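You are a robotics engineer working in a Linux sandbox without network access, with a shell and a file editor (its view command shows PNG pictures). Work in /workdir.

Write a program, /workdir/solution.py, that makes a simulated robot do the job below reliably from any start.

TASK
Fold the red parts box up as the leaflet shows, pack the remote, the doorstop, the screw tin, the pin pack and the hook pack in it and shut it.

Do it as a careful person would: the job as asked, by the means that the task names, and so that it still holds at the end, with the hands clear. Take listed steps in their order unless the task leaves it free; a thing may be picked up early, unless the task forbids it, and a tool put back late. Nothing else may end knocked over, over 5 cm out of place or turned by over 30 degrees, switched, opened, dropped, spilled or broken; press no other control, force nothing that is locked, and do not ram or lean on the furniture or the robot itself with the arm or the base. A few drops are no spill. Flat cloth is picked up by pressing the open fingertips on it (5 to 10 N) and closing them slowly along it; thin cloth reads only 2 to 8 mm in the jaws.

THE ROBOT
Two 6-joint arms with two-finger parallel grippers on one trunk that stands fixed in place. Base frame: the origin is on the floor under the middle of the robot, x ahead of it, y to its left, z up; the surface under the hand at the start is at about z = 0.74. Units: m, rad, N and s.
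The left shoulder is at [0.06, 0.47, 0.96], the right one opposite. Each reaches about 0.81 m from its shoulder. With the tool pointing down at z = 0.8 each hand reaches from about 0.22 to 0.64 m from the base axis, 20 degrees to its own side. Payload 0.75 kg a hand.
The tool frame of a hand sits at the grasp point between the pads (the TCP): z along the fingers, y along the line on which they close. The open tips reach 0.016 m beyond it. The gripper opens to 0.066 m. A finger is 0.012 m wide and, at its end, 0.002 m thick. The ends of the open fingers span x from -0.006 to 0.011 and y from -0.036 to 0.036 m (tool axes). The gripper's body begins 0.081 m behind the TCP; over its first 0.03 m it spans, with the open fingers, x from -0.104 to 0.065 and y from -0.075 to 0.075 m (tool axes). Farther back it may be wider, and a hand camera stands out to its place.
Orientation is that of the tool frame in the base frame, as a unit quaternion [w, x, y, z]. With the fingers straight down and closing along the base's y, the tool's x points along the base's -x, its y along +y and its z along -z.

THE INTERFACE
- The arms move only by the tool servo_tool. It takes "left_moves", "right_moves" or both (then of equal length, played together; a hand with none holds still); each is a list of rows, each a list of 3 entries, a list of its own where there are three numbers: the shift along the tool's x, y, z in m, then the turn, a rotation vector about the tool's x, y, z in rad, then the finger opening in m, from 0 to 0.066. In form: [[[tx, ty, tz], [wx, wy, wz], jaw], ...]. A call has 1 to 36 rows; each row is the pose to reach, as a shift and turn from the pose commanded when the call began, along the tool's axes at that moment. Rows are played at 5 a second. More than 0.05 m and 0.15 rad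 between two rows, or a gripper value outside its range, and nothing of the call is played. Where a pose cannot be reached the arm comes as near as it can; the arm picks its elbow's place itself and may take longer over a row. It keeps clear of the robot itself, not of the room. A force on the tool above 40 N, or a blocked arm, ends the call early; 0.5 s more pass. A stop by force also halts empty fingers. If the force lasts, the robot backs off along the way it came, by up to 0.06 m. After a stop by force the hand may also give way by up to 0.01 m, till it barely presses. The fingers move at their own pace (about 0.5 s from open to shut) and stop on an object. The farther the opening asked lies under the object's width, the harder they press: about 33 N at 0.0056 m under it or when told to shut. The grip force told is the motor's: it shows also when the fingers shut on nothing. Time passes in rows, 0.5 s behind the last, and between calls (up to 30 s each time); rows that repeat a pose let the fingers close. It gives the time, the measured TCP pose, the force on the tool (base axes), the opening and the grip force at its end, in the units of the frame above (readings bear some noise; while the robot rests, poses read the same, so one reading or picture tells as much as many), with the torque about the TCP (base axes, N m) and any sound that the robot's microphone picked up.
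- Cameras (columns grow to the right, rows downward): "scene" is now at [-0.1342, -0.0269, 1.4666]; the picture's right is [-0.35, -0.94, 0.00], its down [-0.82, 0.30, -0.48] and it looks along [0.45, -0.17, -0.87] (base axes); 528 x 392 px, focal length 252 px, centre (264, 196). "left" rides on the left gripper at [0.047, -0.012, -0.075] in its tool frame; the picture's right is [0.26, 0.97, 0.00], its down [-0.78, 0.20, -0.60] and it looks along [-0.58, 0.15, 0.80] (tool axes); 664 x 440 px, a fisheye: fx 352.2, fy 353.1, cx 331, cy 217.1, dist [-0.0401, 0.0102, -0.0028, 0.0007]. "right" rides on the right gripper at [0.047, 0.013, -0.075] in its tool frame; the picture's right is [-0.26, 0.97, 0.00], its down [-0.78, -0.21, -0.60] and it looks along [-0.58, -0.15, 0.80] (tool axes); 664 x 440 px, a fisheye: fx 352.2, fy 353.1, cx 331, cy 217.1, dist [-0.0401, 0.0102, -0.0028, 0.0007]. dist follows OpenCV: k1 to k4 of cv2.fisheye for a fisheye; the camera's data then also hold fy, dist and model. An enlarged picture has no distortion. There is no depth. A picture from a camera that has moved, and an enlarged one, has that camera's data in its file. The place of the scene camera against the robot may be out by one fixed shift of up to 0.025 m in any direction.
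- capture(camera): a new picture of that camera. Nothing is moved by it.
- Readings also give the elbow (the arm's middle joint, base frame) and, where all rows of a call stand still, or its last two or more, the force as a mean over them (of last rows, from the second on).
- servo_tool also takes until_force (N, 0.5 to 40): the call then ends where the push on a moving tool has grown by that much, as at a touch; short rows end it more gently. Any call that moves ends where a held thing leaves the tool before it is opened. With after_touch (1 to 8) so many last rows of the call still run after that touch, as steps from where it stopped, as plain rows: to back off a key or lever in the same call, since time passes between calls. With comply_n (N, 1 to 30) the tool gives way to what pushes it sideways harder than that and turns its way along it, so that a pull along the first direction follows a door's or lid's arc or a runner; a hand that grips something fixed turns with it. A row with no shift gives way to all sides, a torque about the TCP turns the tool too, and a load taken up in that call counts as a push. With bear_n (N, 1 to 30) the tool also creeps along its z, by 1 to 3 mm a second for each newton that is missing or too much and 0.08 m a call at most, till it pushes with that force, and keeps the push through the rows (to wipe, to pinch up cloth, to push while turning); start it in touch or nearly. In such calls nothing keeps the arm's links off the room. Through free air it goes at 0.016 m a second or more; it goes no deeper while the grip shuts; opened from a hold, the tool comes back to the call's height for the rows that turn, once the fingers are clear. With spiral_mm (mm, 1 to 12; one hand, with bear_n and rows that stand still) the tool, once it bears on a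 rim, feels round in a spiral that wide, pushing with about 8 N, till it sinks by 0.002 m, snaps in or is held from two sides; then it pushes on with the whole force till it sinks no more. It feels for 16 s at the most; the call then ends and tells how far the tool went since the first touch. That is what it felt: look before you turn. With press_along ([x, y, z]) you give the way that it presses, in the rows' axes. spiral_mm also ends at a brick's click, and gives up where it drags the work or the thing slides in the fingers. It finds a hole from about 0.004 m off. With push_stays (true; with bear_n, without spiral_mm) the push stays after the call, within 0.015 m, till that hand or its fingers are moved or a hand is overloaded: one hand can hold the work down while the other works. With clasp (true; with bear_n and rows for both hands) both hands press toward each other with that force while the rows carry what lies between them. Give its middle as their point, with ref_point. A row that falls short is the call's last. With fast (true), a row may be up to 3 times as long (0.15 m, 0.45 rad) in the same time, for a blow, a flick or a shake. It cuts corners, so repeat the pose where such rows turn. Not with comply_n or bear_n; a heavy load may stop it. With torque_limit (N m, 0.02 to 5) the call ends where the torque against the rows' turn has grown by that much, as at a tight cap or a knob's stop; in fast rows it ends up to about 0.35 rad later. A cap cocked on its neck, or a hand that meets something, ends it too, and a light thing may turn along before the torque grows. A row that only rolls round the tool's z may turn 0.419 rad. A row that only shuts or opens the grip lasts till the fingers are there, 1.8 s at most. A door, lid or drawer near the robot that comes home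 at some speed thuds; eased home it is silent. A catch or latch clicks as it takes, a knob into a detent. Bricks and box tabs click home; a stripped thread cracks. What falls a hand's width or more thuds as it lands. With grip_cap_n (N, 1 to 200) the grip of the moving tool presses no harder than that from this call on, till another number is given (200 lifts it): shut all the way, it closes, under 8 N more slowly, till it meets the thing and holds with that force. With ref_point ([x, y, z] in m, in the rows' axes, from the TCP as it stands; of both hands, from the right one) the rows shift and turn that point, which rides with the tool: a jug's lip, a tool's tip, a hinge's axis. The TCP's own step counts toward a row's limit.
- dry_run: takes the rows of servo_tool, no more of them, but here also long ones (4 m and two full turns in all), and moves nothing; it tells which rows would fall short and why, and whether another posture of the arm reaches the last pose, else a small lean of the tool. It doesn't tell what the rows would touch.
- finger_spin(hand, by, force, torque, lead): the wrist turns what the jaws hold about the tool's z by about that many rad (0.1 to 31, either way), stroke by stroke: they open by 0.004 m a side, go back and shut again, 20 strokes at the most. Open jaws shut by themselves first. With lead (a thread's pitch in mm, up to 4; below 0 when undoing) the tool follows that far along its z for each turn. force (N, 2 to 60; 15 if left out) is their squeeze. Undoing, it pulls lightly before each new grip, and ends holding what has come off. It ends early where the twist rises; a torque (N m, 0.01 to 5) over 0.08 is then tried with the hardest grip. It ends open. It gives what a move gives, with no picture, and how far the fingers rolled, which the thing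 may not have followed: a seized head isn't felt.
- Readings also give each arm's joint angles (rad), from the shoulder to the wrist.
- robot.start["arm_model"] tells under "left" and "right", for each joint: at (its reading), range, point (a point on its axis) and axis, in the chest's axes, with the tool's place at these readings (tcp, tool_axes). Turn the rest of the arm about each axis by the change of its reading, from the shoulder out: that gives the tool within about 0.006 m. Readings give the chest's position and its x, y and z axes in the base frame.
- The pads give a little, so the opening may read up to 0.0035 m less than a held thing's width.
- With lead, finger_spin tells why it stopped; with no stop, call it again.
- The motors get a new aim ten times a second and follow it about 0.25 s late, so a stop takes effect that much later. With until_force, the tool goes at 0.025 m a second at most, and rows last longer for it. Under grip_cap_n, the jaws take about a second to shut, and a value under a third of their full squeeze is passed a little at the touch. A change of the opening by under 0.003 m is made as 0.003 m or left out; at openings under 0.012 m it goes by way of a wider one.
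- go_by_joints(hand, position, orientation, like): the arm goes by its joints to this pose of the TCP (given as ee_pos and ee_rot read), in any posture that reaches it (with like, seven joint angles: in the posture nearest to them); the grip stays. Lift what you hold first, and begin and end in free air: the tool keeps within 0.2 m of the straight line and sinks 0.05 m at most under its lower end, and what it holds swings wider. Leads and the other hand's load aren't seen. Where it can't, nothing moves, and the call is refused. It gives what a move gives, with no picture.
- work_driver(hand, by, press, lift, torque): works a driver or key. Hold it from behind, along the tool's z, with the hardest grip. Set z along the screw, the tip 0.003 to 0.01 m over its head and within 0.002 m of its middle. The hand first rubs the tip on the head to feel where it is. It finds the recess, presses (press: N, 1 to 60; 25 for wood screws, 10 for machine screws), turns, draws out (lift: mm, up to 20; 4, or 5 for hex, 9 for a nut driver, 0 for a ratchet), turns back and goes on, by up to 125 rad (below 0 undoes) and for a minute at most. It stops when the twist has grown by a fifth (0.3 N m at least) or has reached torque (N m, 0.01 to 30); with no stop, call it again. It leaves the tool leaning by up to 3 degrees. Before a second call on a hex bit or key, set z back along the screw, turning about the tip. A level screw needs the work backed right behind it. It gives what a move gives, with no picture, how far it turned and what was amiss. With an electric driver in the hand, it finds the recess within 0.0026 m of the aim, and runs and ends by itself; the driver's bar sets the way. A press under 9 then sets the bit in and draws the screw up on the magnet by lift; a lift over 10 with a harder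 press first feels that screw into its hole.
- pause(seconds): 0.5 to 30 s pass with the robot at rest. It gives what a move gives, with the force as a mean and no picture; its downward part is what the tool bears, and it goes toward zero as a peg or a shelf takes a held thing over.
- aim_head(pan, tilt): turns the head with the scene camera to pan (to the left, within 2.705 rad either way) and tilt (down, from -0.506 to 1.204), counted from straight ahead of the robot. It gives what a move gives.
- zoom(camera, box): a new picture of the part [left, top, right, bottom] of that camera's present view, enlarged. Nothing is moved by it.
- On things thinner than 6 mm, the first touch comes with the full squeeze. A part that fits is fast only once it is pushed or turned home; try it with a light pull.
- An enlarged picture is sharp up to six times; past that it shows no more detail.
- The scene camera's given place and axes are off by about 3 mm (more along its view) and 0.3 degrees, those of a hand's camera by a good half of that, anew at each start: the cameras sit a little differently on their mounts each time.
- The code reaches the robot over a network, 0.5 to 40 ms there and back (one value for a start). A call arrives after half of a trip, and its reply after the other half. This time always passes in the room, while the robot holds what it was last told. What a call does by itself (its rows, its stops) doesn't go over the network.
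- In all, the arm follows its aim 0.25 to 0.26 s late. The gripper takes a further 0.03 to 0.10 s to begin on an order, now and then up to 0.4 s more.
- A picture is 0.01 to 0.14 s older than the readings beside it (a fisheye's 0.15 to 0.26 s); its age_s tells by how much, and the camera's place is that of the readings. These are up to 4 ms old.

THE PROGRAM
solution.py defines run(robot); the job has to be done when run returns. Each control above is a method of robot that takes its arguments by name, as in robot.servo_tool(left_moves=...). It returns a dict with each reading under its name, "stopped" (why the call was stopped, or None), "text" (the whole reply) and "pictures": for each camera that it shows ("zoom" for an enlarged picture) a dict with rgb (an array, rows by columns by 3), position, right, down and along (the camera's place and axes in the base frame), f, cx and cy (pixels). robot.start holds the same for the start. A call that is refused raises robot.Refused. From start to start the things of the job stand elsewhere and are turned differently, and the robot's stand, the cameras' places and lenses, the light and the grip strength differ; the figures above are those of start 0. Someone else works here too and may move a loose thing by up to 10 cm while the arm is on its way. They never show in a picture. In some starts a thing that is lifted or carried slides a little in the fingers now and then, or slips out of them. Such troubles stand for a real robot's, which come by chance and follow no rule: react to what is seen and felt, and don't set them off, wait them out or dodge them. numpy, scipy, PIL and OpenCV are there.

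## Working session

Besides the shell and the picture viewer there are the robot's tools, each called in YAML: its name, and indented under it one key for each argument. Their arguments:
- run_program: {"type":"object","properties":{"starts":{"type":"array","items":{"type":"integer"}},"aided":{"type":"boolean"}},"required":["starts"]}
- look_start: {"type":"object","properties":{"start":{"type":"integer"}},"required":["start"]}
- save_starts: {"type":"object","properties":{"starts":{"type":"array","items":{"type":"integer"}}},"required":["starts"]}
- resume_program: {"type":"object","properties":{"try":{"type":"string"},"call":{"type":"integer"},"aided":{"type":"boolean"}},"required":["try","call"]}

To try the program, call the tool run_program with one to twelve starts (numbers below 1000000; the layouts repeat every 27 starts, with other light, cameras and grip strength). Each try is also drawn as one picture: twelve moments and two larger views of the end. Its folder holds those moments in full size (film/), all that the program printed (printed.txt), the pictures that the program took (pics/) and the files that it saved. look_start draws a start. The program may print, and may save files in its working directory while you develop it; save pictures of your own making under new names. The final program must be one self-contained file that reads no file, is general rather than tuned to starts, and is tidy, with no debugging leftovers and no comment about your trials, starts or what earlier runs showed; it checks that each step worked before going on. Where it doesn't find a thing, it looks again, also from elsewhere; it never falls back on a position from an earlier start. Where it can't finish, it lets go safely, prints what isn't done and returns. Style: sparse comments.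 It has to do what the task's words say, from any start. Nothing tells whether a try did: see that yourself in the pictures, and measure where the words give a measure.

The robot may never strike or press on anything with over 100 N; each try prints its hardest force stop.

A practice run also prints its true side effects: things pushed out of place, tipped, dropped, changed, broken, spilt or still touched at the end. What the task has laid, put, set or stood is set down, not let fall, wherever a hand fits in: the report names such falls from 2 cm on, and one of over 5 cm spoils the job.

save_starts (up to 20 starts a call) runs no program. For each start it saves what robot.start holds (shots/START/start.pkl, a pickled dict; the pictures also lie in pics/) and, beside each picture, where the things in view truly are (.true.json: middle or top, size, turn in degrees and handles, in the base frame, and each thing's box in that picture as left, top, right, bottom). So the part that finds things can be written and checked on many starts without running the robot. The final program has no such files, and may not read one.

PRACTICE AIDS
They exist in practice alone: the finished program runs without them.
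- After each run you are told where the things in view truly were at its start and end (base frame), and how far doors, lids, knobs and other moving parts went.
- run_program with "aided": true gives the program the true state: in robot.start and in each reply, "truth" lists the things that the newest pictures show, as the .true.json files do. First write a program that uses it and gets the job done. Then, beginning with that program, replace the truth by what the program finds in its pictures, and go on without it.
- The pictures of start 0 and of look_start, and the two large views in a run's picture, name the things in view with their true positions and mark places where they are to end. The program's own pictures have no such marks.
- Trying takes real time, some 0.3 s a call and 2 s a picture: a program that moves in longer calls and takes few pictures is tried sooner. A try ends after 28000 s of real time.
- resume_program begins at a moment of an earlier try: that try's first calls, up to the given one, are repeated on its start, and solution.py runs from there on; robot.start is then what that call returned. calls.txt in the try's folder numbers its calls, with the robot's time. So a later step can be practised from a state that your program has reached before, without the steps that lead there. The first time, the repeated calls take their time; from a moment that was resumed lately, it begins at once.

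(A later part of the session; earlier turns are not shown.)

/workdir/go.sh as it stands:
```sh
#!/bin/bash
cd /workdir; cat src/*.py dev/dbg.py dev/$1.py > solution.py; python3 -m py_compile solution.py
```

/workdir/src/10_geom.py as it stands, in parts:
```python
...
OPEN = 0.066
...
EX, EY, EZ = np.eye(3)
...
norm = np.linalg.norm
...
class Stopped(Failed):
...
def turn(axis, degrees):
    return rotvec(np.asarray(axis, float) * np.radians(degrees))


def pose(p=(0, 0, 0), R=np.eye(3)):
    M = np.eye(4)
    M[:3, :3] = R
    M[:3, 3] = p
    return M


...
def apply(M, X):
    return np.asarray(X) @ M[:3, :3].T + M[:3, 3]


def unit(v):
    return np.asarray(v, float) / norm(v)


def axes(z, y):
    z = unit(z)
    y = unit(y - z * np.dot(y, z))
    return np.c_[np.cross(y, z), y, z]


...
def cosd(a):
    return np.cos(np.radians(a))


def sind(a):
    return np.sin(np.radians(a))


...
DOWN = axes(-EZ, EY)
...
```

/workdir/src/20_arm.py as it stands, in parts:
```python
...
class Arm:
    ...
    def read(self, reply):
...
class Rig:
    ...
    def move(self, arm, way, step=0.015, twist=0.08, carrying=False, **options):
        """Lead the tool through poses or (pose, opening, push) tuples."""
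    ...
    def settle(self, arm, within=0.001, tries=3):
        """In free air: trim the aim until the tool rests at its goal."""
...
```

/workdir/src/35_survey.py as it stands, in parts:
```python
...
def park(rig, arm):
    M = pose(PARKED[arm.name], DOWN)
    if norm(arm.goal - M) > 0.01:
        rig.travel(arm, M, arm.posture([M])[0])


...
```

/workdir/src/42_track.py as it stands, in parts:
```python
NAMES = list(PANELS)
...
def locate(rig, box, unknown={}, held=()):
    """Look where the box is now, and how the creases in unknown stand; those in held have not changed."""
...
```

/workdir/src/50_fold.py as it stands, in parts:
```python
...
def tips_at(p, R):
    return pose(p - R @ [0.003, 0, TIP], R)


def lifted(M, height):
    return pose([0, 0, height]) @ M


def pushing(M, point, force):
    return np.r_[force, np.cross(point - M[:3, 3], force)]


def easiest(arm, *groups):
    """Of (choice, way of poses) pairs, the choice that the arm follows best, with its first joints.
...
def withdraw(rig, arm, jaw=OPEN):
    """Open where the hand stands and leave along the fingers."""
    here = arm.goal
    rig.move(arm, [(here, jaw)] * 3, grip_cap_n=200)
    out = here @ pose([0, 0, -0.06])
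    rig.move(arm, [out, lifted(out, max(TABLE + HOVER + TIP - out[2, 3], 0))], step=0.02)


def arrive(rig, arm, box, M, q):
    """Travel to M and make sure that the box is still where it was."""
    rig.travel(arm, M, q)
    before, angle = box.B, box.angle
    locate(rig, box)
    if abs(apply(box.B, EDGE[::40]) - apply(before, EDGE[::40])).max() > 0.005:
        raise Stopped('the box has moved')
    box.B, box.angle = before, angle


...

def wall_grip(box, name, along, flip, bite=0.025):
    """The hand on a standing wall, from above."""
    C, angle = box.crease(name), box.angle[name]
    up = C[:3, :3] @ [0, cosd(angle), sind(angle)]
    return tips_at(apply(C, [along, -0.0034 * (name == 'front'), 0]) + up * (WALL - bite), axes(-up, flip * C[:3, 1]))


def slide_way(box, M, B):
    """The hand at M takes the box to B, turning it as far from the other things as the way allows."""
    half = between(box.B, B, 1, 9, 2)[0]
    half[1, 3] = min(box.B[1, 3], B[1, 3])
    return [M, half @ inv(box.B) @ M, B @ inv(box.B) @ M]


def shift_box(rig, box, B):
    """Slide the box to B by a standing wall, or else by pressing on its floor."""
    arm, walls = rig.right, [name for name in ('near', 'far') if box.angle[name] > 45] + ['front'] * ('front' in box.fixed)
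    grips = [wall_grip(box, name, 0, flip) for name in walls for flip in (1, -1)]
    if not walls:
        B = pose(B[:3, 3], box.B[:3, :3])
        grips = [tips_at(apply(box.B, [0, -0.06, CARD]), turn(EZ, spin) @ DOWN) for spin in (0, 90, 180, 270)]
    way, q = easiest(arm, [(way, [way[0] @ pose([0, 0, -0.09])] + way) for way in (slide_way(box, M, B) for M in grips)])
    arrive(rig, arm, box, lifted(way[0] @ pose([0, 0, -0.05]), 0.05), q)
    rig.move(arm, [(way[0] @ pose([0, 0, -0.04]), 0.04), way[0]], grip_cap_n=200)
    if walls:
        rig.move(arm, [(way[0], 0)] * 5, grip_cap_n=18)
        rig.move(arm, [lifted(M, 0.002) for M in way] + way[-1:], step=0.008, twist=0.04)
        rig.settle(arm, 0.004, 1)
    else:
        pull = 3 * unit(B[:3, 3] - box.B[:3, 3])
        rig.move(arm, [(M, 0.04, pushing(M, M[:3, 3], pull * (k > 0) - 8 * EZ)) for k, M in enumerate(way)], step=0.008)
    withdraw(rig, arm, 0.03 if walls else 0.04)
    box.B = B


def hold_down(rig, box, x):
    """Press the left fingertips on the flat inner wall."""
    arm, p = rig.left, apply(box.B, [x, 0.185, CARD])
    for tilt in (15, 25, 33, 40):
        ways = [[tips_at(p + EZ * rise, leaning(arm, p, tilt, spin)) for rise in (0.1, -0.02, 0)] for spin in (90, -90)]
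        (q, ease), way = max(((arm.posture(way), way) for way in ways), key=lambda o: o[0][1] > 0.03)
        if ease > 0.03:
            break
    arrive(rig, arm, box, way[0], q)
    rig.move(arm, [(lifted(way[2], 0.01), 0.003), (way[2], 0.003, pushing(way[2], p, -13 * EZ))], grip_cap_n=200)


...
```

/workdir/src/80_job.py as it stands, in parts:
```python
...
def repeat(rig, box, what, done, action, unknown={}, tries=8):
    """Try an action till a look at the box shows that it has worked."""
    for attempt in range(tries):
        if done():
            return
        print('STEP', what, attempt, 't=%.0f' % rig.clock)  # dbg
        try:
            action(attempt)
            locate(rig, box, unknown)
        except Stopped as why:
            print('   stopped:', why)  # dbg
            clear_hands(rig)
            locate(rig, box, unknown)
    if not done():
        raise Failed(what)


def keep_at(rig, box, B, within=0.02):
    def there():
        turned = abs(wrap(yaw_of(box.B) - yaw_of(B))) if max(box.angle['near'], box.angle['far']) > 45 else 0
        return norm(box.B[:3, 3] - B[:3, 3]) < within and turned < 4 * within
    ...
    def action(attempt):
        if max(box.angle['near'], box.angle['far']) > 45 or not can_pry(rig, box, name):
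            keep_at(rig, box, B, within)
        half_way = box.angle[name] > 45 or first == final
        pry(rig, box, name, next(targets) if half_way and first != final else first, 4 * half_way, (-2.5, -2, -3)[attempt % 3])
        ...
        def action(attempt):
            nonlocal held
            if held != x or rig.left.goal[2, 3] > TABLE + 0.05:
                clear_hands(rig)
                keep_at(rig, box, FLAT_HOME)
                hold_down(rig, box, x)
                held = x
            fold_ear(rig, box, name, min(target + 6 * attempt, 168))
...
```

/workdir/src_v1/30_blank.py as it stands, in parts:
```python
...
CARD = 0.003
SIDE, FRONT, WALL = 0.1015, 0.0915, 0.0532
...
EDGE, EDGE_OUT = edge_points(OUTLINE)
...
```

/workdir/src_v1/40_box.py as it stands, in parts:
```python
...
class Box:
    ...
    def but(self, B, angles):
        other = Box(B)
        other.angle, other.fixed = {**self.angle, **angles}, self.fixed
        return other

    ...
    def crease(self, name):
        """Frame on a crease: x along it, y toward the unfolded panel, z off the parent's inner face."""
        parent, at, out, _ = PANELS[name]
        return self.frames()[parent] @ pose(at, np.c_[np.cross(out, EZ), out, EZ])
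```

run_program:
  starts: [0,2,6,7]
  aided: true

```text
start 0: the program ran to its end; ended at 148 s after 103 calls; force stops 0; side effects: none; picture: runs/068_start0/film.png
truly, at the start (base frame, m): red parts box middle [0.371, -0.194, 0.741], turned 179.0 degrees; remote middle [0.322, 0.057, 0.749], turned 100.0 degrees; red parts box inside top [0.371, -0.196, 0.743], turned 179.0 degrees; doorstop middle [0.388, 0.147, 0.751], turned 12.0 degrees; screw tin middle [0.625, 0.1, 0.75], turned -81.0 degrees; pin pack middle [0.607, -0.073, 0.75], turned 15.0 degrees; hook pack middle [0.515, 0.073, 0.75], turned 151.0 degrees; top hub middle [0.33, 0.24, 0.756], turned 90.0 degrees; new brake middle [0.44, 0.24, 0.756], turned 90.0 degrees; red parts box inner wall middle [0.372, -0.017, 0.741], turned to -0.0 degrees (shut 90.0, open 0.0); narrow film roll middle [0.54, 0.24, 0.79], turned 90.0 degrees; red parts box wall top middle [0.372, -0.046, 0.741], turned to -0.0 degrees (shut 90.0, open 0.0); tension knob middle [0.33, 0.33, 0.752], turned 90.0 degrees; red parts box right side middle [0.242, -0.193, 0.741], turned to 0.0 degrees (shut 90.0, open 0.0); red parts box front wall middle [0.372, -0.076, 0.741], turned to -0.0 degrees (shut 90.0, open 0.0); red parts box right front ear middle [0.244, -0.076, 0.741], turned to -0.0 degrees (shut 90.0, open 0.0)
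truly, at the end (base frame, m): red parts box middle [0.356, -0.197, 0.742], turned 179.0 degrees; remote middle [0.322, 0.057, 0.749], turned 100.0 degrees; red parts box inside top [0.356, -0.199, 0.743], turned 179.0 degrees; doorstop middle [0.388, 0.147, 0.751], turned 12.0 degrees; screw tin middle [0.625, 0.1, 0.75], turned -81.0 degrees; pin pack middle [0.607, -0.073, 0.75], turned 15.0 degrees; hook pack middle [0.515, 0.073, 0.75], turned 151.0 degrees; worn brake middle [0.33, 0.425, 0.756], turned 90.0 degrees; tension knob middle [0.33, 0.33, 0.752], turned 90.0 degrees; red parts box lid flap middle [0.352, -0.537, 0.742], turned to 0.0 degrees (shut 90.0, open 0.0); top hub middle [0.33, 0.24, 0.756], turned 90.0 degrees; red parts box lid middle [0.353, -0.428, 0.741], turned to 0.0 degrees (shut 90.0, open 0.0); red parts box right lid wing middle [0.236, -0.43, 0.742], turned to 0.0 degrees (shut 90.0, open 0.0); film dispenser stand middle [0.455, 0.375, 0.817], turned -90.0 degrees; red parts box left lid wing middle [0.471, -0.433, 0.742], turned to 0.0 degrees (shut 90.0, open 0.0); new brake middle [0.44, 0.24, 0.756], turned 90.0 degrees
truly, parts that move: red parts box inner wall turns from 90 (shut) to 0 (open) degrees: -0 at the start, -0 to -0 on the way, -0 at the end; red parts box wall top turns from 90 (shut) to 0 (open) degrees: -0 at the start, -0 to -0 on the way, -0 at the end; red parts box right side turns from 90 (shut) to 0 (open) degrees: 0 at the start, 0 to 0 on the way, 0 at the end; red parts box front wall turns from 90 (shut) to 0 (open) degrees: -0 at the start, -0 to 0.1 on the way, 0 at the end; red parts box right front ear turns from 90 (shut) to 0 (open) degrees: -0 at the start, -0 to -0 on the way, 0 at the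 end; red parts box back wall turns from 90 (shut) to 0 (open) degrees: -0 at the start, -0 to -0 on the way, -0 at the end; red parts box right back ear turns from 90 (shut) to 0 (open) degrees: 0 at the start, 0 to 0 on the way, 0 at the end; red parts box lid flap turns from 90 (shut) to 0 (open) degrees: 0 at the start, 0 to 0 on the way, 0 at the end
  anchor [ -2.3 -16.8   1.9] rot [-1.  -0.3  0.6] Fz 17.7 w 0.0469 2.0 | [0.355, -0.198, 0.742] 0/0 far=27
want 75/36/0.0435      anchor [ -3.1 -17.2   2.2] rot [-0.9 -0.1  0.8] Fz 11.6 w 0.0425 7.4 | [0.356, -0.198, 0.741] 0/0 far=65
pinch -1.0 30 0.0509   anchor [ -3.6 -17.1   2. ] rot [-0.9 -0.1  0.4] Fz 19.6 w 0.0445 2.8 | [0.355, -0.198, 0.742] 0/0 far=30
want 75/36/0.0435      anchor [ -4.4 -17.3   2.4] rot [-0.7 -0.   1. ] Fz 12.6 w 0.0408 7.3 | [0.355, -0.198, 0.741] 0/0 far=69
pinch -1.0 30 0.0509   anchor [ -4.  -18.2   2. ] rot [-1.  -0.1  0.4] Fz 18.7 w 0.0466 2.1 | [0.355, -0.198, 0.741] 0/0 far=34
want 75/36/0.0435      anchor [ -4.9 -17.8   2.2] rot [-0.9 -0.   0.9] Fz 13.1 w 0.0394 6.8 | [0.355, -0.198, 0.741] 0/0 far=72
   pry stopped: the edge sticks
left                   anchor [ -1.6  -8.2 119.9] rot [-0.2  0.   0.2] Fz -5.8 w 0.066 0.0 | [0.358, -0.197, 0.742] -1/0 far=35
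   locate 0.94 [ 0.349 -0.191] -0.1 far=37 | T [0.358, -0.197, 0.742] -1/0 far=35
STEP the far is not up 1 t=126
flip -1 0
   locate 0.94 [ 0.349 -0.191] -0.0 far=37 | T [0.358, -0.197, 0.742] -1/0 far=35
touch                  anchor [ -1.2 -21.5   1.9] rot [-0.6  0.1  0.5] Fz 24.5 w 0.066 0.1 | [0.358, -0.197, 0.741] -1/0 far=35
pinch -1.0 37 0.0571   anchor [ -1.2 -21.5   1.9] rot [-0.5  0.1  0. ] Fz 18.0 w 0.0537 4.3 | [0.358, -0.197, 0.741] -1/0 far=47
want 115/40/0.0225     anchor [ -1.9 -22.8   1.7] rot [-0.6  0.2  0.3] Fz 27.9 w 0.0201 0.0 | [0.357, -0.197, 0.741] -1/0 far=121
left                   anchor [ -1.9 -18.2 121. ] rot [-0.3  0.4  0.7] Fz -6.4 w 0.0544 0.1 | [0.356, -0.197, 0.742] -1/0 far=62
   locate 0.94 [ 0.347 -0.191] -0.0 far=61 | T [0.356, -0.197, 0.742] -1/0 far=62
STEP the far is not up 2 t=144
STEP the box is not in place 0 t=144
   stopped: a place is out of reach
   locate 0.96 [ 0.347 -0.191] -0.1 far=61 | T [0.356, -0.197, 0.742] -1/0 
STEP the box is not in place 1 t=147
   stopped: a place is out of reach
   locate 0.95 [ 0.347 -0.191] -0.1 far=62 | T [0.356, -0.197, 0.742] -1/0 
STEP the box is not in place 2 t=147
   stopped: a place is out of reach
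   locate 0.96 [ 0.347 -0.191] -0.1 far=62 | T [0.356, -0.197, 0.742] -1/0 
STEP the box is not in place 3 t=147
   stopped: a place is out of reach
   locate 0.96 [ 0.347 -0.191] -0.1 far=62 | T [0.356, -0.197, 0.742] -1/0 
Given up: the box is not in place. Not done: fold the sides up, fold the ears in, lock the front wall, fold the wings and the flap, pack the things, shut the lid.

start 2: the program ran to its end; ended at 124 s after 87 calls; force stops 0; side effects: none; picture: runs/068_start2/film.png
truly, at the start (base frame, m): red parts box middle [0.479, -0.279, 0.741], turned -159.0 degrees; remote middle [0.372, 0.155, 0.749], turned -91.0 degrees; red parts box inside top [0.48, -0.28, 0.743], turned -159.0 degrees; doorstop middle [0.327, 0.054, 0.751], turned 68.0 degrees; screw tin middle [0.451, 0.076, 0.75], turned -73.0 degrees; pin pack middle [0.559, 0.039, 0.75], turned 17.0 degrees; hook pack middle [0.541, 0.14, 0.75], turned -101.0 degrees; top hub middle [0.33, 0.24, 0.756], turned 90.0 degrees; new brake middle [0.44, 0.24, 0.756], turned 90.0 degrees; narrow film roll middle [0.54, 0.24, 0.79], turned 90.0 degrees; tension knob middle [0.33, 0.33, 0.752], turned 90.0 degrees; red parts box right front ear middle [0.318, -0.214, 0.741], turned to -0.0 degrees (shut 90.0, open 0.0); red parts box inner wall middle [0.417, -0.112, 0.741], turned to -0.0 degrees (shut 90.0, open 0.0); red parts box wall top middle [0.427, -0.14, 0.741], turned to -0.0 degrees (shut 90.0, open 0.0); red parts box front wall middle [0.438, -0.168, 0.741], turned to -0.0 degrees (shut 90.0, open 0.0); film dispenser stand middle [0.455, 0.375, 0.817], turned -90.0 degrees
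truly, at the end (base frame, m): red parts box middle [0.484, -0.276, 0.742], turned -158.0 degrees; remote middle [0.372, 0.155, 0.749], turned -91.0 degrees; red parts box inside top [0.485, -0.277, 0.743], turned -158.0 degrees; doorstop middle [0.327, 0.054, 0.751], turned 68.0 degrees; screw tin middle [0.451, 0.076, 0.75], turned -73.0 degrees; pin pack middle [0.559, 0.039, 0.75], turned 17.0 degrees; hook pack middle [0.541, 0.14, 0.75], turned -101.0 degrees; worn brake middle [0.33, 0.425, 0.756], turned 90.0 degrees; tension knob middle [0.33, 0.33, 0.752], turned 90.0 degrees; top hub middle [0.33, 0.24, 0.756], turned 90.0 degrees; red parts box right lid wing middle [0.461, -0.537, 0.742], turned to 0.0 degrees (shut 90.0, open 0.0); red parts box right back ear middle [0.421, -0.427, 0.765], turned to 0.0 degrees (shut 90.0, open 0.0); film dispenser stand middle [0.455, 0.375, 0.817], turned -90.0 degrees; new brake middle [0.44, 0.24, 0.756], turned 90.0 degrees; scrap tray middle [0.48, 0.528, 0.754], turned -90.0 degrees; red parts box right side middle [0.378, -0.318, 0.765], turned to 60.8 degrees (shut 90.0, open 0.0)
truly, parts that move: red parts box right front ear turns from 90 (shut) to 0 (open) degrees: -0 at the start, -0 to -0 on the way, 0 at the end; red parts box inner wall turns from 90 (shut) to 0 (open) degrees: -0 at the start, -0 to -0 on the way, -0 at the end; red parts box wall top turns from 90 (shut) to 0 (open) degrees: -0 at the start, -0 to -0 on the way, -0 at the end; red parts box front wall turns from 90 (shut) to 0 (open) degrees: -0 at the start, -0 to 0.1 on the way, 0.1 at the end; red parts box right side turns from 90 (shut) to 0 (open) degrees: 0 at the start, 0 to 117.9 on the way, 60.8 at the end; red parts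 box left front ear turns from 90 (shut) to 0 (open) degrees: -0 at the start, -0 to -0 on the way, -0 at the end; red parts box right lid wing turns from 90 (shut) to 0 (open) degrees: 0 at the start, 0 to 0 on the way, 0 at the end; red parts box right back ear turns from 90 (shut) to 0 (open) degrees: 0 at the start, 0 to 0 on the way, 0 at the end
0
flip -1 0
   locate 1.0 [ 0.473 -0.277] 20.6  | T [0.479, -0.279, 0.741] 21/0 
touch                  anchor [-2.9 -7.8  1.4] rot [ 0.2  0.1 -0.7] Fz 24.5 w 0.0659 0.1 | [0.479, -0.279, 0.741] 21/0 
pinch -2.5 0 0.0602    anchor [-2.9 -6.9  1.4] rot [ 0.3  0.2 -0.7] Fz 24.2 w 0.0583 9.7 | [0.479, -0.279, 0.741] 21/0 
want 44/36/0.0546      anchor [-3.  -5.9  1.2] rot [-0.2  0.1 -0.7] Fz 32.3 w 0.0554 10.3 | [0.479, -0.279, 0.741] 21/0 near=43
pinch -1.0 17 0.0551   anchor [-2.7 -3.8  1.4] rot [ 0.5  0.2 -0.3] Fz 29.6 w 0.0544 6.4 | [0.478, -0.278, 0.741] 21/0 near=16
want 60/36/0.0502      anchor [-2.7 -4.5  1.2] rot [ 0.5  0.1 -0.3] Fz 28.4 w 0.0511 6.0 | [0.479, -0.278, 0.741] 21/0 near=57
pinch -1.0 25 0.0519   anchor [-2.6 -6.1  1.5] rot [ 0.3  0.3 -0.3] Fz 21.7 w 0.0502 8.9 | [0.481, -0.277, 0.741] 21/0 near=25
want 69/36/0.0460      anchor [-2.6 -6.6  1.3] rot [-0.5  0.1 -0.6] Fz 27.1 w 0.0463 6.0 | [0.481, -0.277, 0.741] 21/0 near=66
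pinch -1.0 30 0.0494   anchor [-2.9 -4.6  1.3] rot [ 0.4  0.1 -0.1] Fz 22.3 w 0.0455 5.4 | [0.48, -0.277, 0.741] 21/0 near=33
want 74/36/0.0429      anchor [-2.7 -4.8  1.1] rot [-0.6 -0.  -0.2] Fz 22.2 w 0.0355 0.1 | [0.48, -0.277, 0.741] 21/0 near=82
pinch -1.0 30 0.0494   anchor [-3.  -4.1  1.4] rot [ 0.1  0.1 -0.4] Fz 22.1 w 0.0398 1.4 | [0.481, -0.277, 0.741] 21/0 near=41
want 115/40/0.0129     anchor [-3.  -4.9  1.1] rot [ 0.3 -0.4  0. ] Fz 27.3 w 0.0086 0.1 | [0.481, -0.277, 0.741] 21/0 near=118
left                   anchor [ -2.1  -8.8 122.6] rot [-0.4  0.1 -0.3] Fz -6.6 w 0.043 0.0 | [0.484, -0.276, 0.742] 22/0 near=61
   locate 0.98 [ 0.478 -0.274] 21.5 near=61 | T [0.484, -0.276, 0.742] 22/0 near=61
STEP the near is not up 1 t=120
STEP the box is not in place 0 t=120
   stopped: a place is out of reach
   locate 0.98 [ 0.478 -0.274] 21.6 near=61 | T [0.484, -0.276, 0.742] 22/0 near=61
STEP the box is not in place 1 t=123
   stopped: a place is out of reach
   locate 0.98 [ 0.478 -0.274] 21.6 near=61 | T [0.484, -0.276, 0.742] 22/0 near=61
STEP the box is not in place 2 t=123
   stopped: a place is out of reach
   locate 0.98 [ 0.478 -0.274] 21.6 near=61 | T [0.484, -0.276, 0.742] 22/0 near=61
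STEP the box is not in place 3 t=123
   stopped: a place is out of reach
   locate 0.98 [ 0.478 -0.274] 21.6 near=61 | T [0.484, -0.276, 0.742] 22/0 near=61
Given up: the box is not in place. Not done: fold the sides up, fold the ears in, lock the front wall, fold the wings and the flap, pack the things, shut the lid.

start 6: the program ran to its end; ended at 187 s after 143 calls; force stops 0; side effects: none; picture: runs/068_start6/film.png
truly, at the start (base frame, m): red parts box middle [0.394, -0.233, 0.741], turned 178.0 degrees; remote middle [0.376, 0.029, 0.749], turned -72.0 degrees; red parts box inside top [0.394, -0.235, 0.743], turned 178.0 degrees; doorstop middle [0.314, 0.13, 0.751], turned -163.0 degrees; screw tin middle [0.523, -0.004, 0.75], turned -79.0 degrees; pin pack middle [0.577, 0.129, 0.75], turned -131.0 degrees; hook pack middle [0.461, 0.136, 0.75], turned 111.0 degrees; red parts box front wall middle [0.397, -0.115, 0.741], turned to -0.0 degrees (shut 90.0, open 0.0); top hub middle [0.33, 0.24, 0.756], turned 90.0 degrees; new brake middle [0.44, 0.24, 0.756], turned 90.0 degrees; red parts box wall top middle [0.398, -0.085, 0.741], turned to -0.0 degrees (shut 90.0, open 0.0); narrow film roll middle [0.54, 0.24, 0.79], turned 90.0 degrees; red parts box right side middle [0.266, -0.23, 0.741], turned to 0.0 degrees (shut 90.0, open 0.0); red parts box inner wall middle [0.399, -0.056, 0.741], turned to -0.0 degrees (shut 90.0, open 0.0); red parts box right front ear middle [0.269, -0.112, 0.741], turned to -0.0 degrees (shut 90.0, open 0.0); red parts box left side middle [0.522, -0.237, 0.741], turned to 0.0 degrees (shut 90.0, open 0.0)
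truly, at the end (base frame, m): red parts box middle [0.4, -0.263, 0.742], turned 179.0 degrees; remote middle [0.376, 0.029, 0.749], turned -72.0 degrees; red parts box inside top [0.4, -0.264, 0.743], turned 179.0 degrees; doorstop middle [0.314, 0.13, 0.751], turned -163.0 degrees; screw tin middle [0.523, -0.004, 0.75], turned -79.0 degrees; pin pack middle [0.577, 0.129, 0.75], turned -131.0 degrees; hook pack middle [0.461, 0.136, 0.75], turned 111.0 degrees; worn brake middle [0.33, 0.425, 0.756], turned 90.0 degrees; red parts box lid flap middle [0.393, -0.602, 0.742], turned to -0.0 degrees (shut 90.0, open 0.0); red parts box right lid wing middle [0.277, -0.495, 0.742], turned to 0.0 degrees (shut 90.0, open 0.0); tension knob middle [0.33, 0.33, 0.752], turned 90.0 degrees; red parts box lid middle [0.395, -0.494, 0.742], turned to 0.0 degrees (shut 90.0, open 0.0); top hub middle [0.33, 0.24, 0.756], turned 90.0 degrees; red parts box right back ear middle [0.283, -0.378, 0.765], turned to -0.0 degrees (shut 90.0, open 0.0); film dispenser stand middle [0.455, 0.375, 0.817], turned -90.0 degrees; red parts box left lid wing middle [0.513, -0.5, 0.742], turned to 0.1 degrees (shut 90.0, open 0.0)
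truly, parts that move: red parts box front wall turns from 90 (shut) to 0 (open) degrees: -0 at the start, -0 to 0.3 on the way, 0.1 at the end; red parts box wall top turns from 90 (shut) to 0 (open) degrees: -0 at the start, -0 to -0 on the way, -0 at the end; red parts box right side turns from 90 (shut) to 0 (open) degrees: 0 at the start, 0 to 112.6 on the way, 61.5 at the end; red parts box inner wall turns from 90 (shut) to 0 (open) degrees: -0 at the start, -0 to -0 on the way, -0 at the end; red parts box right front ear turns from 90 (shut) to 0 (open) degrees: -0 at the start, -0 to -0 on the way, -0 at the end; red parts box left side turns from 90 (shut) to 0 (open) degrees: 0 at the start, 0 to 0 on the way, 0 at the end; red parts box left front ear turns from 90 (shut) to 0 (open) degrees: -0 at the start, -0 to -0 on the way, -0 at the end; red parts box back wall turns from 90 (shut) to 0 (open) degrees: -0 at the start, -0.4 to 0.1 on the way, -0 at the end
.403 -0.257] -2.2 near=72 | T [0.4, -0.25, 0.742] -2/0 near=62
flip 1 0
   locate 0.76 [ 0.426 -0.265] -2.6 near=86 | T [0.424, -0.258, 0.742] -2/0 near=62
   stopped: the box has moved
   locate 0.99 [ 0.426 -0.265] -2.6 near=62 | T [0.424, -0.258, 0.742] -2/0 
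STEP the near is not up 3 t=138
STEP the box is not in place 0 t=138
   locate 0.96 [ 0.427 -0.265] -2.6 near=62 | T [0.424, -0.258, 0.742] -2/0 near=62
NOTE 111 right hand out of reach, approached as far as the arm can: row 5 (row 5: the arm would meet the robot's body; short by 0.008 m and 0.0 rad) []
NOTE 112 right hand out of reach, approached as far as the arm can: row 1 (row 1: the arm would meet the robot's body; short by 0.008 m and 0.017 rad) []
   locate 0.92 [ 0.41  -0.268] -2.1 near=65 | T [0.407, -0.262, 0.742] -2/0 near=60
STEP the box is not in place 1 t=151
   locate 0.83 [ 0.41  -0.268] -2.1 near=67 | T [0.407, -0.262, 0.742] -2/0 near=60
NOTE 120 right hand out of reach, approached as far as the arm can: row 4 (row 4: the arm would meet the robot's body; short by 0.006 m and 0.0 rad) []
NOTE 121 right hand out of reach, approached as far as the arm can: row 1 (row 1: the arm would meet the robot's body; short by 0.012 m and 0.035 rad) []
   locate 0.99 [ 0.402 -0.269] -1.7 near=62 | T [0.399, -0.263, 0.742] -1/0 near=62
STEP the box is not in place 2 t=162
   locate 0.97 [ 0.402 -0.269] -1.8 near=65 | T [0.399, -0.263, 0.742] -1/0 near=62
NOTE 127 right hand out of reach, approached as far as the arm can: row 6 (row 6: the arm would meet the robot's body; short by 0.015 m and 0.0 rad) []
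NOTE 130 right hand out of reach, approached as far as the arm can: row 1 (row 1: the arm would meet the robot's body; short by 0.005 m and 0.017 rad) []
   locate 0.99 [ 0.402 -0.269] -1.7 near=62 | T [0.399, -0.263, 0.742] -1/0 near=62
STEP the box is not in place 3 t=173
   locate 0.93 [ 0.402 -0.269] -1.8 near=66 | T [0.399, -0.263, 0.742] -1/0 near=62
NOTE 136 right hand out of reach, approached as far as the arm can: row 6 (row 6: the arm would meet the robot's body; short by 0.013 m and 0.0 rad) []
NOTE 139 right hand out of reach, approached as far as the arm can: row 1 (row 1: the arm would meet the robot's body; short by 0.007 m and 0.017 rad) []
   locate 0.99 [ 0.403 -0.269] -1.8 near=62 | T [0.4, -0.263, 0.742] -1/0 near=62
Given up: the box is not in place. Not done: fold the sides up, fold the ears in, lock the front wall, fold the wings and the flap, pack the things, shut the lid.

start 7: the program ran to its end; ended at 175 s after 119 calls; force stops 0; side effects: none; picture: runs/068_start7/film.png
truly, at the start (base frame, m): red parts box middle [0.433, -0.193, 0.741], turned 151.0 degrees; remote middle [0.595, 0.131, 0.749], turned -15.0 degrees; red parts box inside top [0.432, -0.195, 0.743], turned 151.0 degrees; doorstop middle [0.311, 0.135, 0.751], turned 155.0 degrees; screw tin middle [0.62, 0.257, 0.75], turned 70.0 degrees; pin pack middle [0.4, 0.256, 0.75], turned -98.0 degrees; hook pack middle [0.494, 0.098, 0.75], turned -113.0 degrees; red parts box right side middle [0.32, -0.131, 0.741], turned to 0.0 degrees (shut 90.0, open 0.0); red parts box right front ear middle [0.377, -0.029, 0.741], turned to -0.0 degrees (shut 90.0, open 0.0); red parts box front wall middle [0.49, -0.09, 0.741], turned to -0.0 degrees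 (shut 90.0, open 0.0); red parts box right back ear middle [0.264, -0.234, 0.741], turned to 0.0 degrees (shut 90.0, open 0.0); red parts box wall top middle [0.504, -0.064, 0.741], turned to -0.0 degrees (shut 90.0, open 0.0); red parts box inner wall middle [0.518, -0.038, 0.741], turned to -0.0 degrees (shut 90.0, open 0.0); red parts box back wall middle [0.375, -0.297, 0.741], turned to -0.0 degrees (shut 90.0, open 0.0); top hub middle [0.33, 0.34, 0.756], turned 90.0 degrees; new brake middle [0.44, 0.34, 0.756], turned 90.0 degrees
truly, at the end (base frame, m): red parts box middle [0.414, -0.251, 0.742], turned 165.0 degrees; remote middle [0.595, 0.131, 0.749], turned -15.0 degrees; red parts box inside top [0.413, -0.252, 0.743], turned 165.0 degrees; doorstop middle [0.311, 0.135, 0.751], turned 155.0 degrees; screw tin middle [0.62, 0.257, 0.75], turned 70.0 degrees; pin pack middle [0.4, 0.256, 0.75], turned -98.0 degrees; hook pack middle [0.494, 0.098, 0.75], turned -113.0 degrees; red parts box lid flap middle [0.328, -0.58, 0.741], turned to -0.0 degrees (shut 90.0, open 0.0); tension knob middle [0.33, 0.43, 0.752], turned 90.0 degrees; top hub middle [0.33, 0.34, 0.756], turned 90.0 degrees; worn brake middle [0.33, 0.525, 0.756], turned 90.0 degrees; red parts box lid middle [0.356, -0.475, 0.741], turned to 0.0 degrees (shut 90.0, open 0.0); red parts box right lid wing middle [0.241, -0.448, 0.742], turned to 0.2 degrees (shut 90.0, open 0.0); red parts box left lid wing middle [0.469, -0.507, 0.742], turned to 0.0 degrees (shut 90.0, open 0.0); new brake middle [0.44, 0.34, 0.756], turned 90.0 degrees; film dispenser stand middle [0.455, 0.475, 0.817], turned -90.0 degrees
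truly, parts that move: red parts box right side turns from 90 (shut) to 0 (open) degrees: 0 at the start, 0 to 114.4 on the way, 55.4 at the end; red parts box right front ear turns from 90 (shut) to 0 (open) degrees: -0 at the start, -0 to -0 on the way, -0 at the end; red parts box front wall turns from 90 (shut) to 0 (open) degrees: -0 at the start, -0 to 0.2 on the way, 0 at the end; red parts box right back ear turns from 90 (shut) to 0 (open) degrees: 0 at the start, 0 to 0 on the way, -0 at the end; red parts box wall top turns from 90 (shut) to 0 (open) degrees: -0 at the start, -0 to -0 on the way, -0 at the end; red parts box inner wall turns from 90 (shut) to 0 (open) degrees: -0 at the start, -0 to -0 on the way, -0 at the end; red parts box back wall turns from 90 (shut) to 0 (open) degrees: -0 at the start, -0.1 to -0 on the way, -0 at the end; red parts box lid flap turns from 90 (shut) to 0 (open) degrees: 0 at the start, 0 to 0 on the way, -0 at the end
29/0 near=60
   locate 0.98 [ 0.437 -0.205] -29.3 near=55 | T [0.441, -0.2, 0.742] -29/0 near=60
STEP the near is not up 1 t=121
STEP the box is not in place 0 t=121
   locate 0.77 [ 0.437 -0.205] -29.4 near=70 | T [0.441, -0.2, 0.742] -29/0 near=60
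NOTE 87 right hand out of reach, approached as far as the arm can: row 14 (row 14: the arm would meet the robot's body; short by 0.005 m and 0.035 rad) []
NOTE 88 right hand out of reach, approached as far as the arm can: row 1 (row 1: the arm would meet the robot's body; short by 0.012 m and 0.052 rad) []
NOTE 90 right hand out of reach, approached as far as the arm can: row 1 (row 1: the arm would meet the robot's body; short by 0.02 m and 0.0 rad) []
   locate 0.94 [ 0.409 -0.256] -14.5 near=57 | T [0.413, -0.251, 0.742] -14/0 near=55
STEP the box is not in place 1 t=134
   locate 0.91 [ 0.409 -0.256] -14.7 near=56 | T [0.414, -0.251, 0.742] -15/0 near=55
NOTE 94 right hand out of reach, approached as far as the arm can: row 5 (row 5: the arm would meet the robot's body; short by 0.015 m and 0.0 rad) []
NOTE 97 right hand out of reach, approached as far as the arm can: row 1 (row 1: the arm would meet the robot's body; short by 0.011 m and 0.035 rad) []
   locate 0.98 [ 0.409 -0.256] -14.7 near=56 | T [0.414, -0.251, 0.742] -15/0 near=55
STEP the box is not in place 2 t=147
   locate 0.91 [ 0.409 -0.256] -14.7 near=56 | T [0.414, -0.251, 0.742] -15/0 near=55
NOTE 103 right hand out of reach, approached as far as the arm can: row 4 (row 4: the arm would meet the robot's body; short by 0.005 m and 0.0 rad) []
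NOTE 106 right hand out of reach, approached as far as the arm can: row 1 (row 1: the arm would meet the robot's body; short by 0.008 m and 0.017 rad) []
   locate 0.98 [ 0.409 -0.256] -14.7 near=56 | T [0.414, -0.251, 0.742] -15/0 near=55
STEP the box is not in place 3 t=159
   locate 0.91 [ 0.409 -0.256] -14.7 near=56 | T [0.414, -0.251, 0.742] -15/0 near=55
NOTE 112 right hand out of reach, approached as far as the arm can: row 4 (row 4: the arm would meet the robot's body; short by 0.004 m and 0.0 rad) []
NOTE 115 right hand out of reach, approached as far as the arm can: row 1 (row 1: the arm would meet the robot's body; short by 0.012 m and 0.035 rad) []
   locate 0.98 [ 0.409 -0.256] -14.7 near=56 | T [0.414, -0.251, 0.742] -15/0 near=55
Given up: the box is not in place. Not done: fold the sides up, fold the ears in, lock the front wall, fold the wings and the flap, pack the things, shut the lid.
```

```bash
cd /workdir && python3 - <<'EOF'
s=open('src/50_fold.py').read()
a=s.index('def wall_grip');b=s.index('def slide_way')
s=s[:a]+'''def wall_grip(box, name, along, flip, bite=0.025):
    """The hand on a wall, from above, holding it about upright."""
    C, angle = box.crease(name), max(box.angle[name], 82)
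    up = C[:3, :3] @ [0, cosd(angle), sind(angle)]
    return tips_at(apply(C, [along, -0.0034 * (name == 'front'), 0]) + up * (WALL - bite), axes(-up, flip * C[:3, 1]))


'''+s[b:]
a=s.index('def shift_box');b=s.index('def hold_down')
s=s[:a]+'''def shift_box(rig, box, B):
    """Slide the box to B by a standing wall, or else by pressing on its floor."""
    arm, walls = rig.right, [name for name in ('near', 'far') if box.angle[name] > 48] + ['front'] * ('front' in box.fixed)
    grips = [(wall_grip(box, name, 0, flip), max(WALL * cosd(box.angle[name]) - 0.008, 0) * box.crease(name)[:3, 1])
             for name in walls for flip in (1, -1)]
    if not walls:
        B = pose(B[:3, 3], box.B[:3, :3])
        grips = [(tips_at(apply(box.B, [0, -0.06, CARD]), turn(EZ, spin) @ DOWN), np.zeros(3)) for spin in (0, 90, 180, 270)]
    ways = [(slide_way(box, M, B), slant) for M, slant in grips]
    (way, slant), q = easiest(arm, [((way, slant), [way[0] @ pose([0, 0, -0.09])] + way) for way, slant in ways])
    first, jaw = pose(0.6 * slant) @ way[0], min(0.04 + norm(slant), OPEN)
    arrive(rig, arm, box, lifted(first @ pose([0, 0, -0.05]), 0.05), q)
    rig.move(arm, [(first @ pose([0, 0, -0.04]), jaw), first], grip_cap_n=200)
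    if walls:
        rig.move(arm, [(way[0], 0)] * 6, grip_cap_n=18)
        rig.move(arm, [lifted(M, 0.002) for M in way] + way[-1:], step=0.008, twist=0.04)
        rig.settle(arm, 0.004, 1)
        rig.move(arm, [(pose(0.6 * B[:3, :3] @ box.B[:3, :3].T @ slant) @ way[-1], jaw - 0.01)], step=0.004, grip_cap_n=200)
    else:
        pull = 3 * unit(B[:3, 3] - box.B[:3, 3])
        rig.move(arm, [(M, jaw, pushing(M, M[:3, 3], pull * (k > 0) - 8 * EZ)) for k, M in enumerate(way)], step=0.008)
    withdraw(rig, arm, jaw - 0.01)
    box.B = B


'''+s[b:]
open('src/50_fold.py','w').write(s)
s=open('src/80_job.py').read()
s=s.replace("box.angle['far']) > 45","box.angle['far']) > 48")
open('src/80_job.py','w').write(s)
EOF
./go.sh full; grep -v "^NOTE" runs/068_start6/printed.txt | cut -c1-170 | head -50
```

```text
B [ 0.4065 -0.2502] -3.4395220899074723 9 [0.5 0.2 0.3 0.3 0.3 0.4] [   0.   -3.   -7. -113.  -12.   15.   -0.    0.   -1.    2.    1.    4.    0.    0.   -1.   -5.    3.
B [ 0.3975 -0.2397] -2.146241702354131 17 [0.4 0.2 0.4 0.3 0.3 0.3] [  6.  -3.  -8.   9. -17.   5.   0.   0.   0.  -0.  -1.  -1.   4.  -3.   1.   2.  -1.  -1.  17.  -4.  
CHECKPOINT survey call 58
STEP the near is not up 0 t=59
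flip 1 0
   locate 0.99 [ 0.397 -0.24 ] -2.1  | T [0.394, -0.233, 0.741] -2/0 
touch                  anchor [-2.9 -7.4  1.6] rot [0.  0.2 0.1] Fz 33.1 w 0.065 0.1 | [0.394, -0.233, 0.741] -2/0 
pinch -2.5 0 0.0602    anchor [-2.4 -7.9  1.6] rot [ 0.4  0.5 -0.2] Fz 29.8 w 0.0587 10.9 | [0.395, -0.233, 0.741] -2/0 
want 44/36/0.0549      anchor [-1.3 -5.7  2.1] rot [-0.7  0.3 -0.2] Fz 13.0 w 0.0454 0.1 | [0.398, -0.233, 0.741] -2/0 near=7
   pry stopped: the edge slipped
left                   anchor [  2.8  -5.  117.5] rot [-0.1 -0.3  0. ] Fz -7.4 w 0.0646 0.1 | [0.403, -0.233, 0.742] -3/0 near=7
   locate 0.99 [ 0.406 -0.239] -3.1 near=6 | T [0.403, -0.233, 0.742] -3/0 near=7
STEP the near is not up 1 t=78
flip 1 0
   locate 0.97 [ 0.406 -0.239] -3.1 near=6 | T [0.403, -0.233, 0.742] -3/0 near=7
touch                  anchor [-2.1 -9.1  1.5] rot [ 0.1 -0.  -0.4] Fz 30.7 w 0.0638 0.0 | [0.403, -0.233, 0.741] -3/0 near=7
pinch -1.0 6 0.0601    anchor [-1.7 -8.7  1.8] rot [ 0.4  0.3 -0.5] Fz 23.5 w 0.0595 10.3 | [0.403, -0.232, 0.741] -3/0 near=7
want 50/36/0.0558      anchor [ 0.  -4.8  2.2] rot [-0.3  0.4  0.4] Fz 18.8 w 0.0519 6.7 | [0.404, -0.232, 0.741] -3/0 near=45
pinch -1.0 20 0.0562   anchor [-1.8 -8.4  1.7] rot [ 0.2  0.1 -0.4] Fz 20.4 w 0.0505 9.1 | [0.409, -0.234, 0.741] -3/0 near=18
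want 64/36/0.0500      anchor [-0.9 -8.   2.2] rot [-0.2  0.2  0.2] Fz 19.0 w 0.0469 8.5 | [0.41, -0.233, 0.741] -3/0 near=55
pinch -1.0 28 0.0525   anchor [-4.  -8.6  1.8] rot [ 0.2  0.1 -0.8] Fz 19.2 w 0.0464 8.2 | [0.41, -0.235, 0.741] -3/0 near=24
want 73/36/0.0450      anchor [ -2.2 -10.5   2.3] rot [-0.2  0.  -0.1] Fz 19.3 w 0.0442 8.7 | [0.412, -0.234, 0.741] -4/0 near=62
pinch -1.0 30 0.0514   anchor [ -3.4 -10.3   1.5] rot [-0.1  0.2 -0.6] Fz 18.6 w 0.0433 7.8 | [0.412, -0.234, 0.741] -4/0 near=30
STOP 89 servo_tool stopped in row 16 (right hand): the held thing left the tool; the commanded pose is now the measured one
want 115/40/0.0145     anchor [ -2.  -15.8   2. ] rot [-1.4  0.1 -0.4] Fz 10.1 w 0.012 0.1 | [0.414, -0.234, 0.741] -4/0 near=113
left                   anchor [  2.8 -12.5 128. ] rot [-1.5 -1.1 -0.1] Fz -6.1 w 0.0457 0.1 | [0.421, -0.233, 0.742] -4/0 near=60
   locate 0.8 [ 0.424 -0.24 ] -4.2 near=65 | T [0.421, -0.233, 0.742] -4/0 near=60
STEP the near is not up 2 t=122
STEP the box is not in place 0 t=122
   locate 0.9 [ 0.424 -0.24 ] -4.2 near=64 | T [0.421, -0.233, 0.742] -4/0 near=60
   locate 0.9 [ 0.403 -0.257] -2.2 near=72 | T [0.4, -0.25, 0.742] -2/0 near=62
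flip 1 0
   locate 0.76 [ 0.426 -0.265] -2.6 near=86 | T [0.424, -0.258, 0.742] -2/0 near=62
   stopped: the box has moved
   locate 0.99 [ 0.426 -0.265] -2.6 near=62 | T [0.424, -0.258, 0.742] -2/0 
STEP the near is not up 3 t=138
STEP the box is not in place 0 t=138
   locate 0.96 [ 0.427 -0.265] -2.6 near=62 | T [0.424, -0.258, 0.742] -2/0 near=62
   locate 0.92 [ 0.41  -0.268] -2.1 near=65 | T [0.407, -0.262, 0.742] -2/0 near=60
STEP the box is not in place 1 t=151
   locate 0.83 [ 0.41  -0.268] -2.1 near=67 | T [0.407, -0.262, 0.742] -2/0 near=60
   locate 0.99 [ 0.402 -0.269] -1.7 near=62 | T [0.399, -0.263, 0.742] -1/0 near=62
STEP the box is not in place 2 t=162
   locate 0.97 [ 0.402 -0.269] -1.8 near=65 | T [0.399, -0.263, 0.742] -1/0 near=62
   locate 0.99 [ 0.402 -0.269] -1.7 near=62 | T [0.399, -0.263, 0.742] -1/0 near=62
STEP the box is not in place 3 t=173
   locate 0.93 [ 0.402 -0.269] -1.8 near=66 | T [0.399, -0.263, 0.742] -1/0 near=62
   locate 0.99 [ 0.403 -0.269] -1.8 near=62 | T [0.4, -0.263, 0.742] -1/0 near=62
Given up: the box is not in place. Not done: fold the sides up, fold the ears in, lock the front wall, fold the wings and the flap, pack the things, shut the lid.
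```

```bash
cd /workdir && python3 - <<'EOF'
s=open('src/80_job.py').read()
s=s.replace("""            action(attempt)
            locate(rig, box, unknown)
""","""            action(attempt)
            park(rig, rig.right)
            locate(rig, box, unknown)
""")
open('src/80_job.py','w').write(s)
s=open('src/50_fold.py').read()
s=s.replace("""    before, angle = box.B, box.angle
    locate(rig, box)
    if abs(apply(box.B, EDGE[::40]) - apply(before, EDGE[::40])).max() > 0.005:
        raise Stopped('the box has moved')
    box.B, box.angle = before, angle
""","""    now = box.but(box.B, {})
    locate(rig, now, held=NAMES)
    if abs(apply(now.B, EDGE[::40]) - apply(box.B, EDGE[::40])).max() > 0.005:
        box.B = now.B
        raise Stopped('the box has moved')
""")
open('src/50_fold.py','w').write(s)
EOF
cat > sumry.py <<'EOF'
import sys,re,glob
# compact log of a run: steps, stops, locate scores
for d in sys.argv[1:]:
  for p in sorted(glob.glob(f'/workdir/runs/{d}*/printed.txt')):
    print('=====',p.split('/')[-2]);out=[]
    for l in open(p):
        l=l.rstrip()
        if l.startswith('STEP'):
            m=re.match(r'STEP the (.*) is not (.*) (\d+) t=(\d+)',l);out.append(f'\n{m[4]}s {m[1]}/{m[2]}#{m[3]}' if m else l)
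        elif 'stopped' in l and not l.startswith(('NOTE','STOP')): out.append('['+l.split('stopped:')[1].strip()[:60]+']')
        elif l.startswith('STOP') and 'left the tool' not in l: out.append('[STOP '+l[5:90]+']')
        elif l.startswith('NOTE') and 'reach' in l: out.append('[reach]')
        elif l.startswith(('Given','GIVEN','Trace','PLAN','CHECKPOINT')) or 'Error' in l: out.append('\n'+l.replace('CHECKPOINT','CK')[:120])
        elif 'locate' in l:
            m=re.match(r'\s*locate (\S+) \[\s*(\S+)\s+(\S+)\s*\] (\S+) (.*)\| T (.*)',l)
            if not m: continue
            e=dict(x.split('=') for x in m[5].split());t=dict(x.split('=') for x in m[6].split() if '=' in x)
            bad=[f'{k}={e[k]}(T{t[k]})' for k in e if k in t and abs(float(e[k])-float(t[k]))>4]
            out.append(m[1]+(' '+','.join(bad) if bad else ''))
    print(' '.join(out))
EOF
./go.sh full
```

```text
(no output)
```

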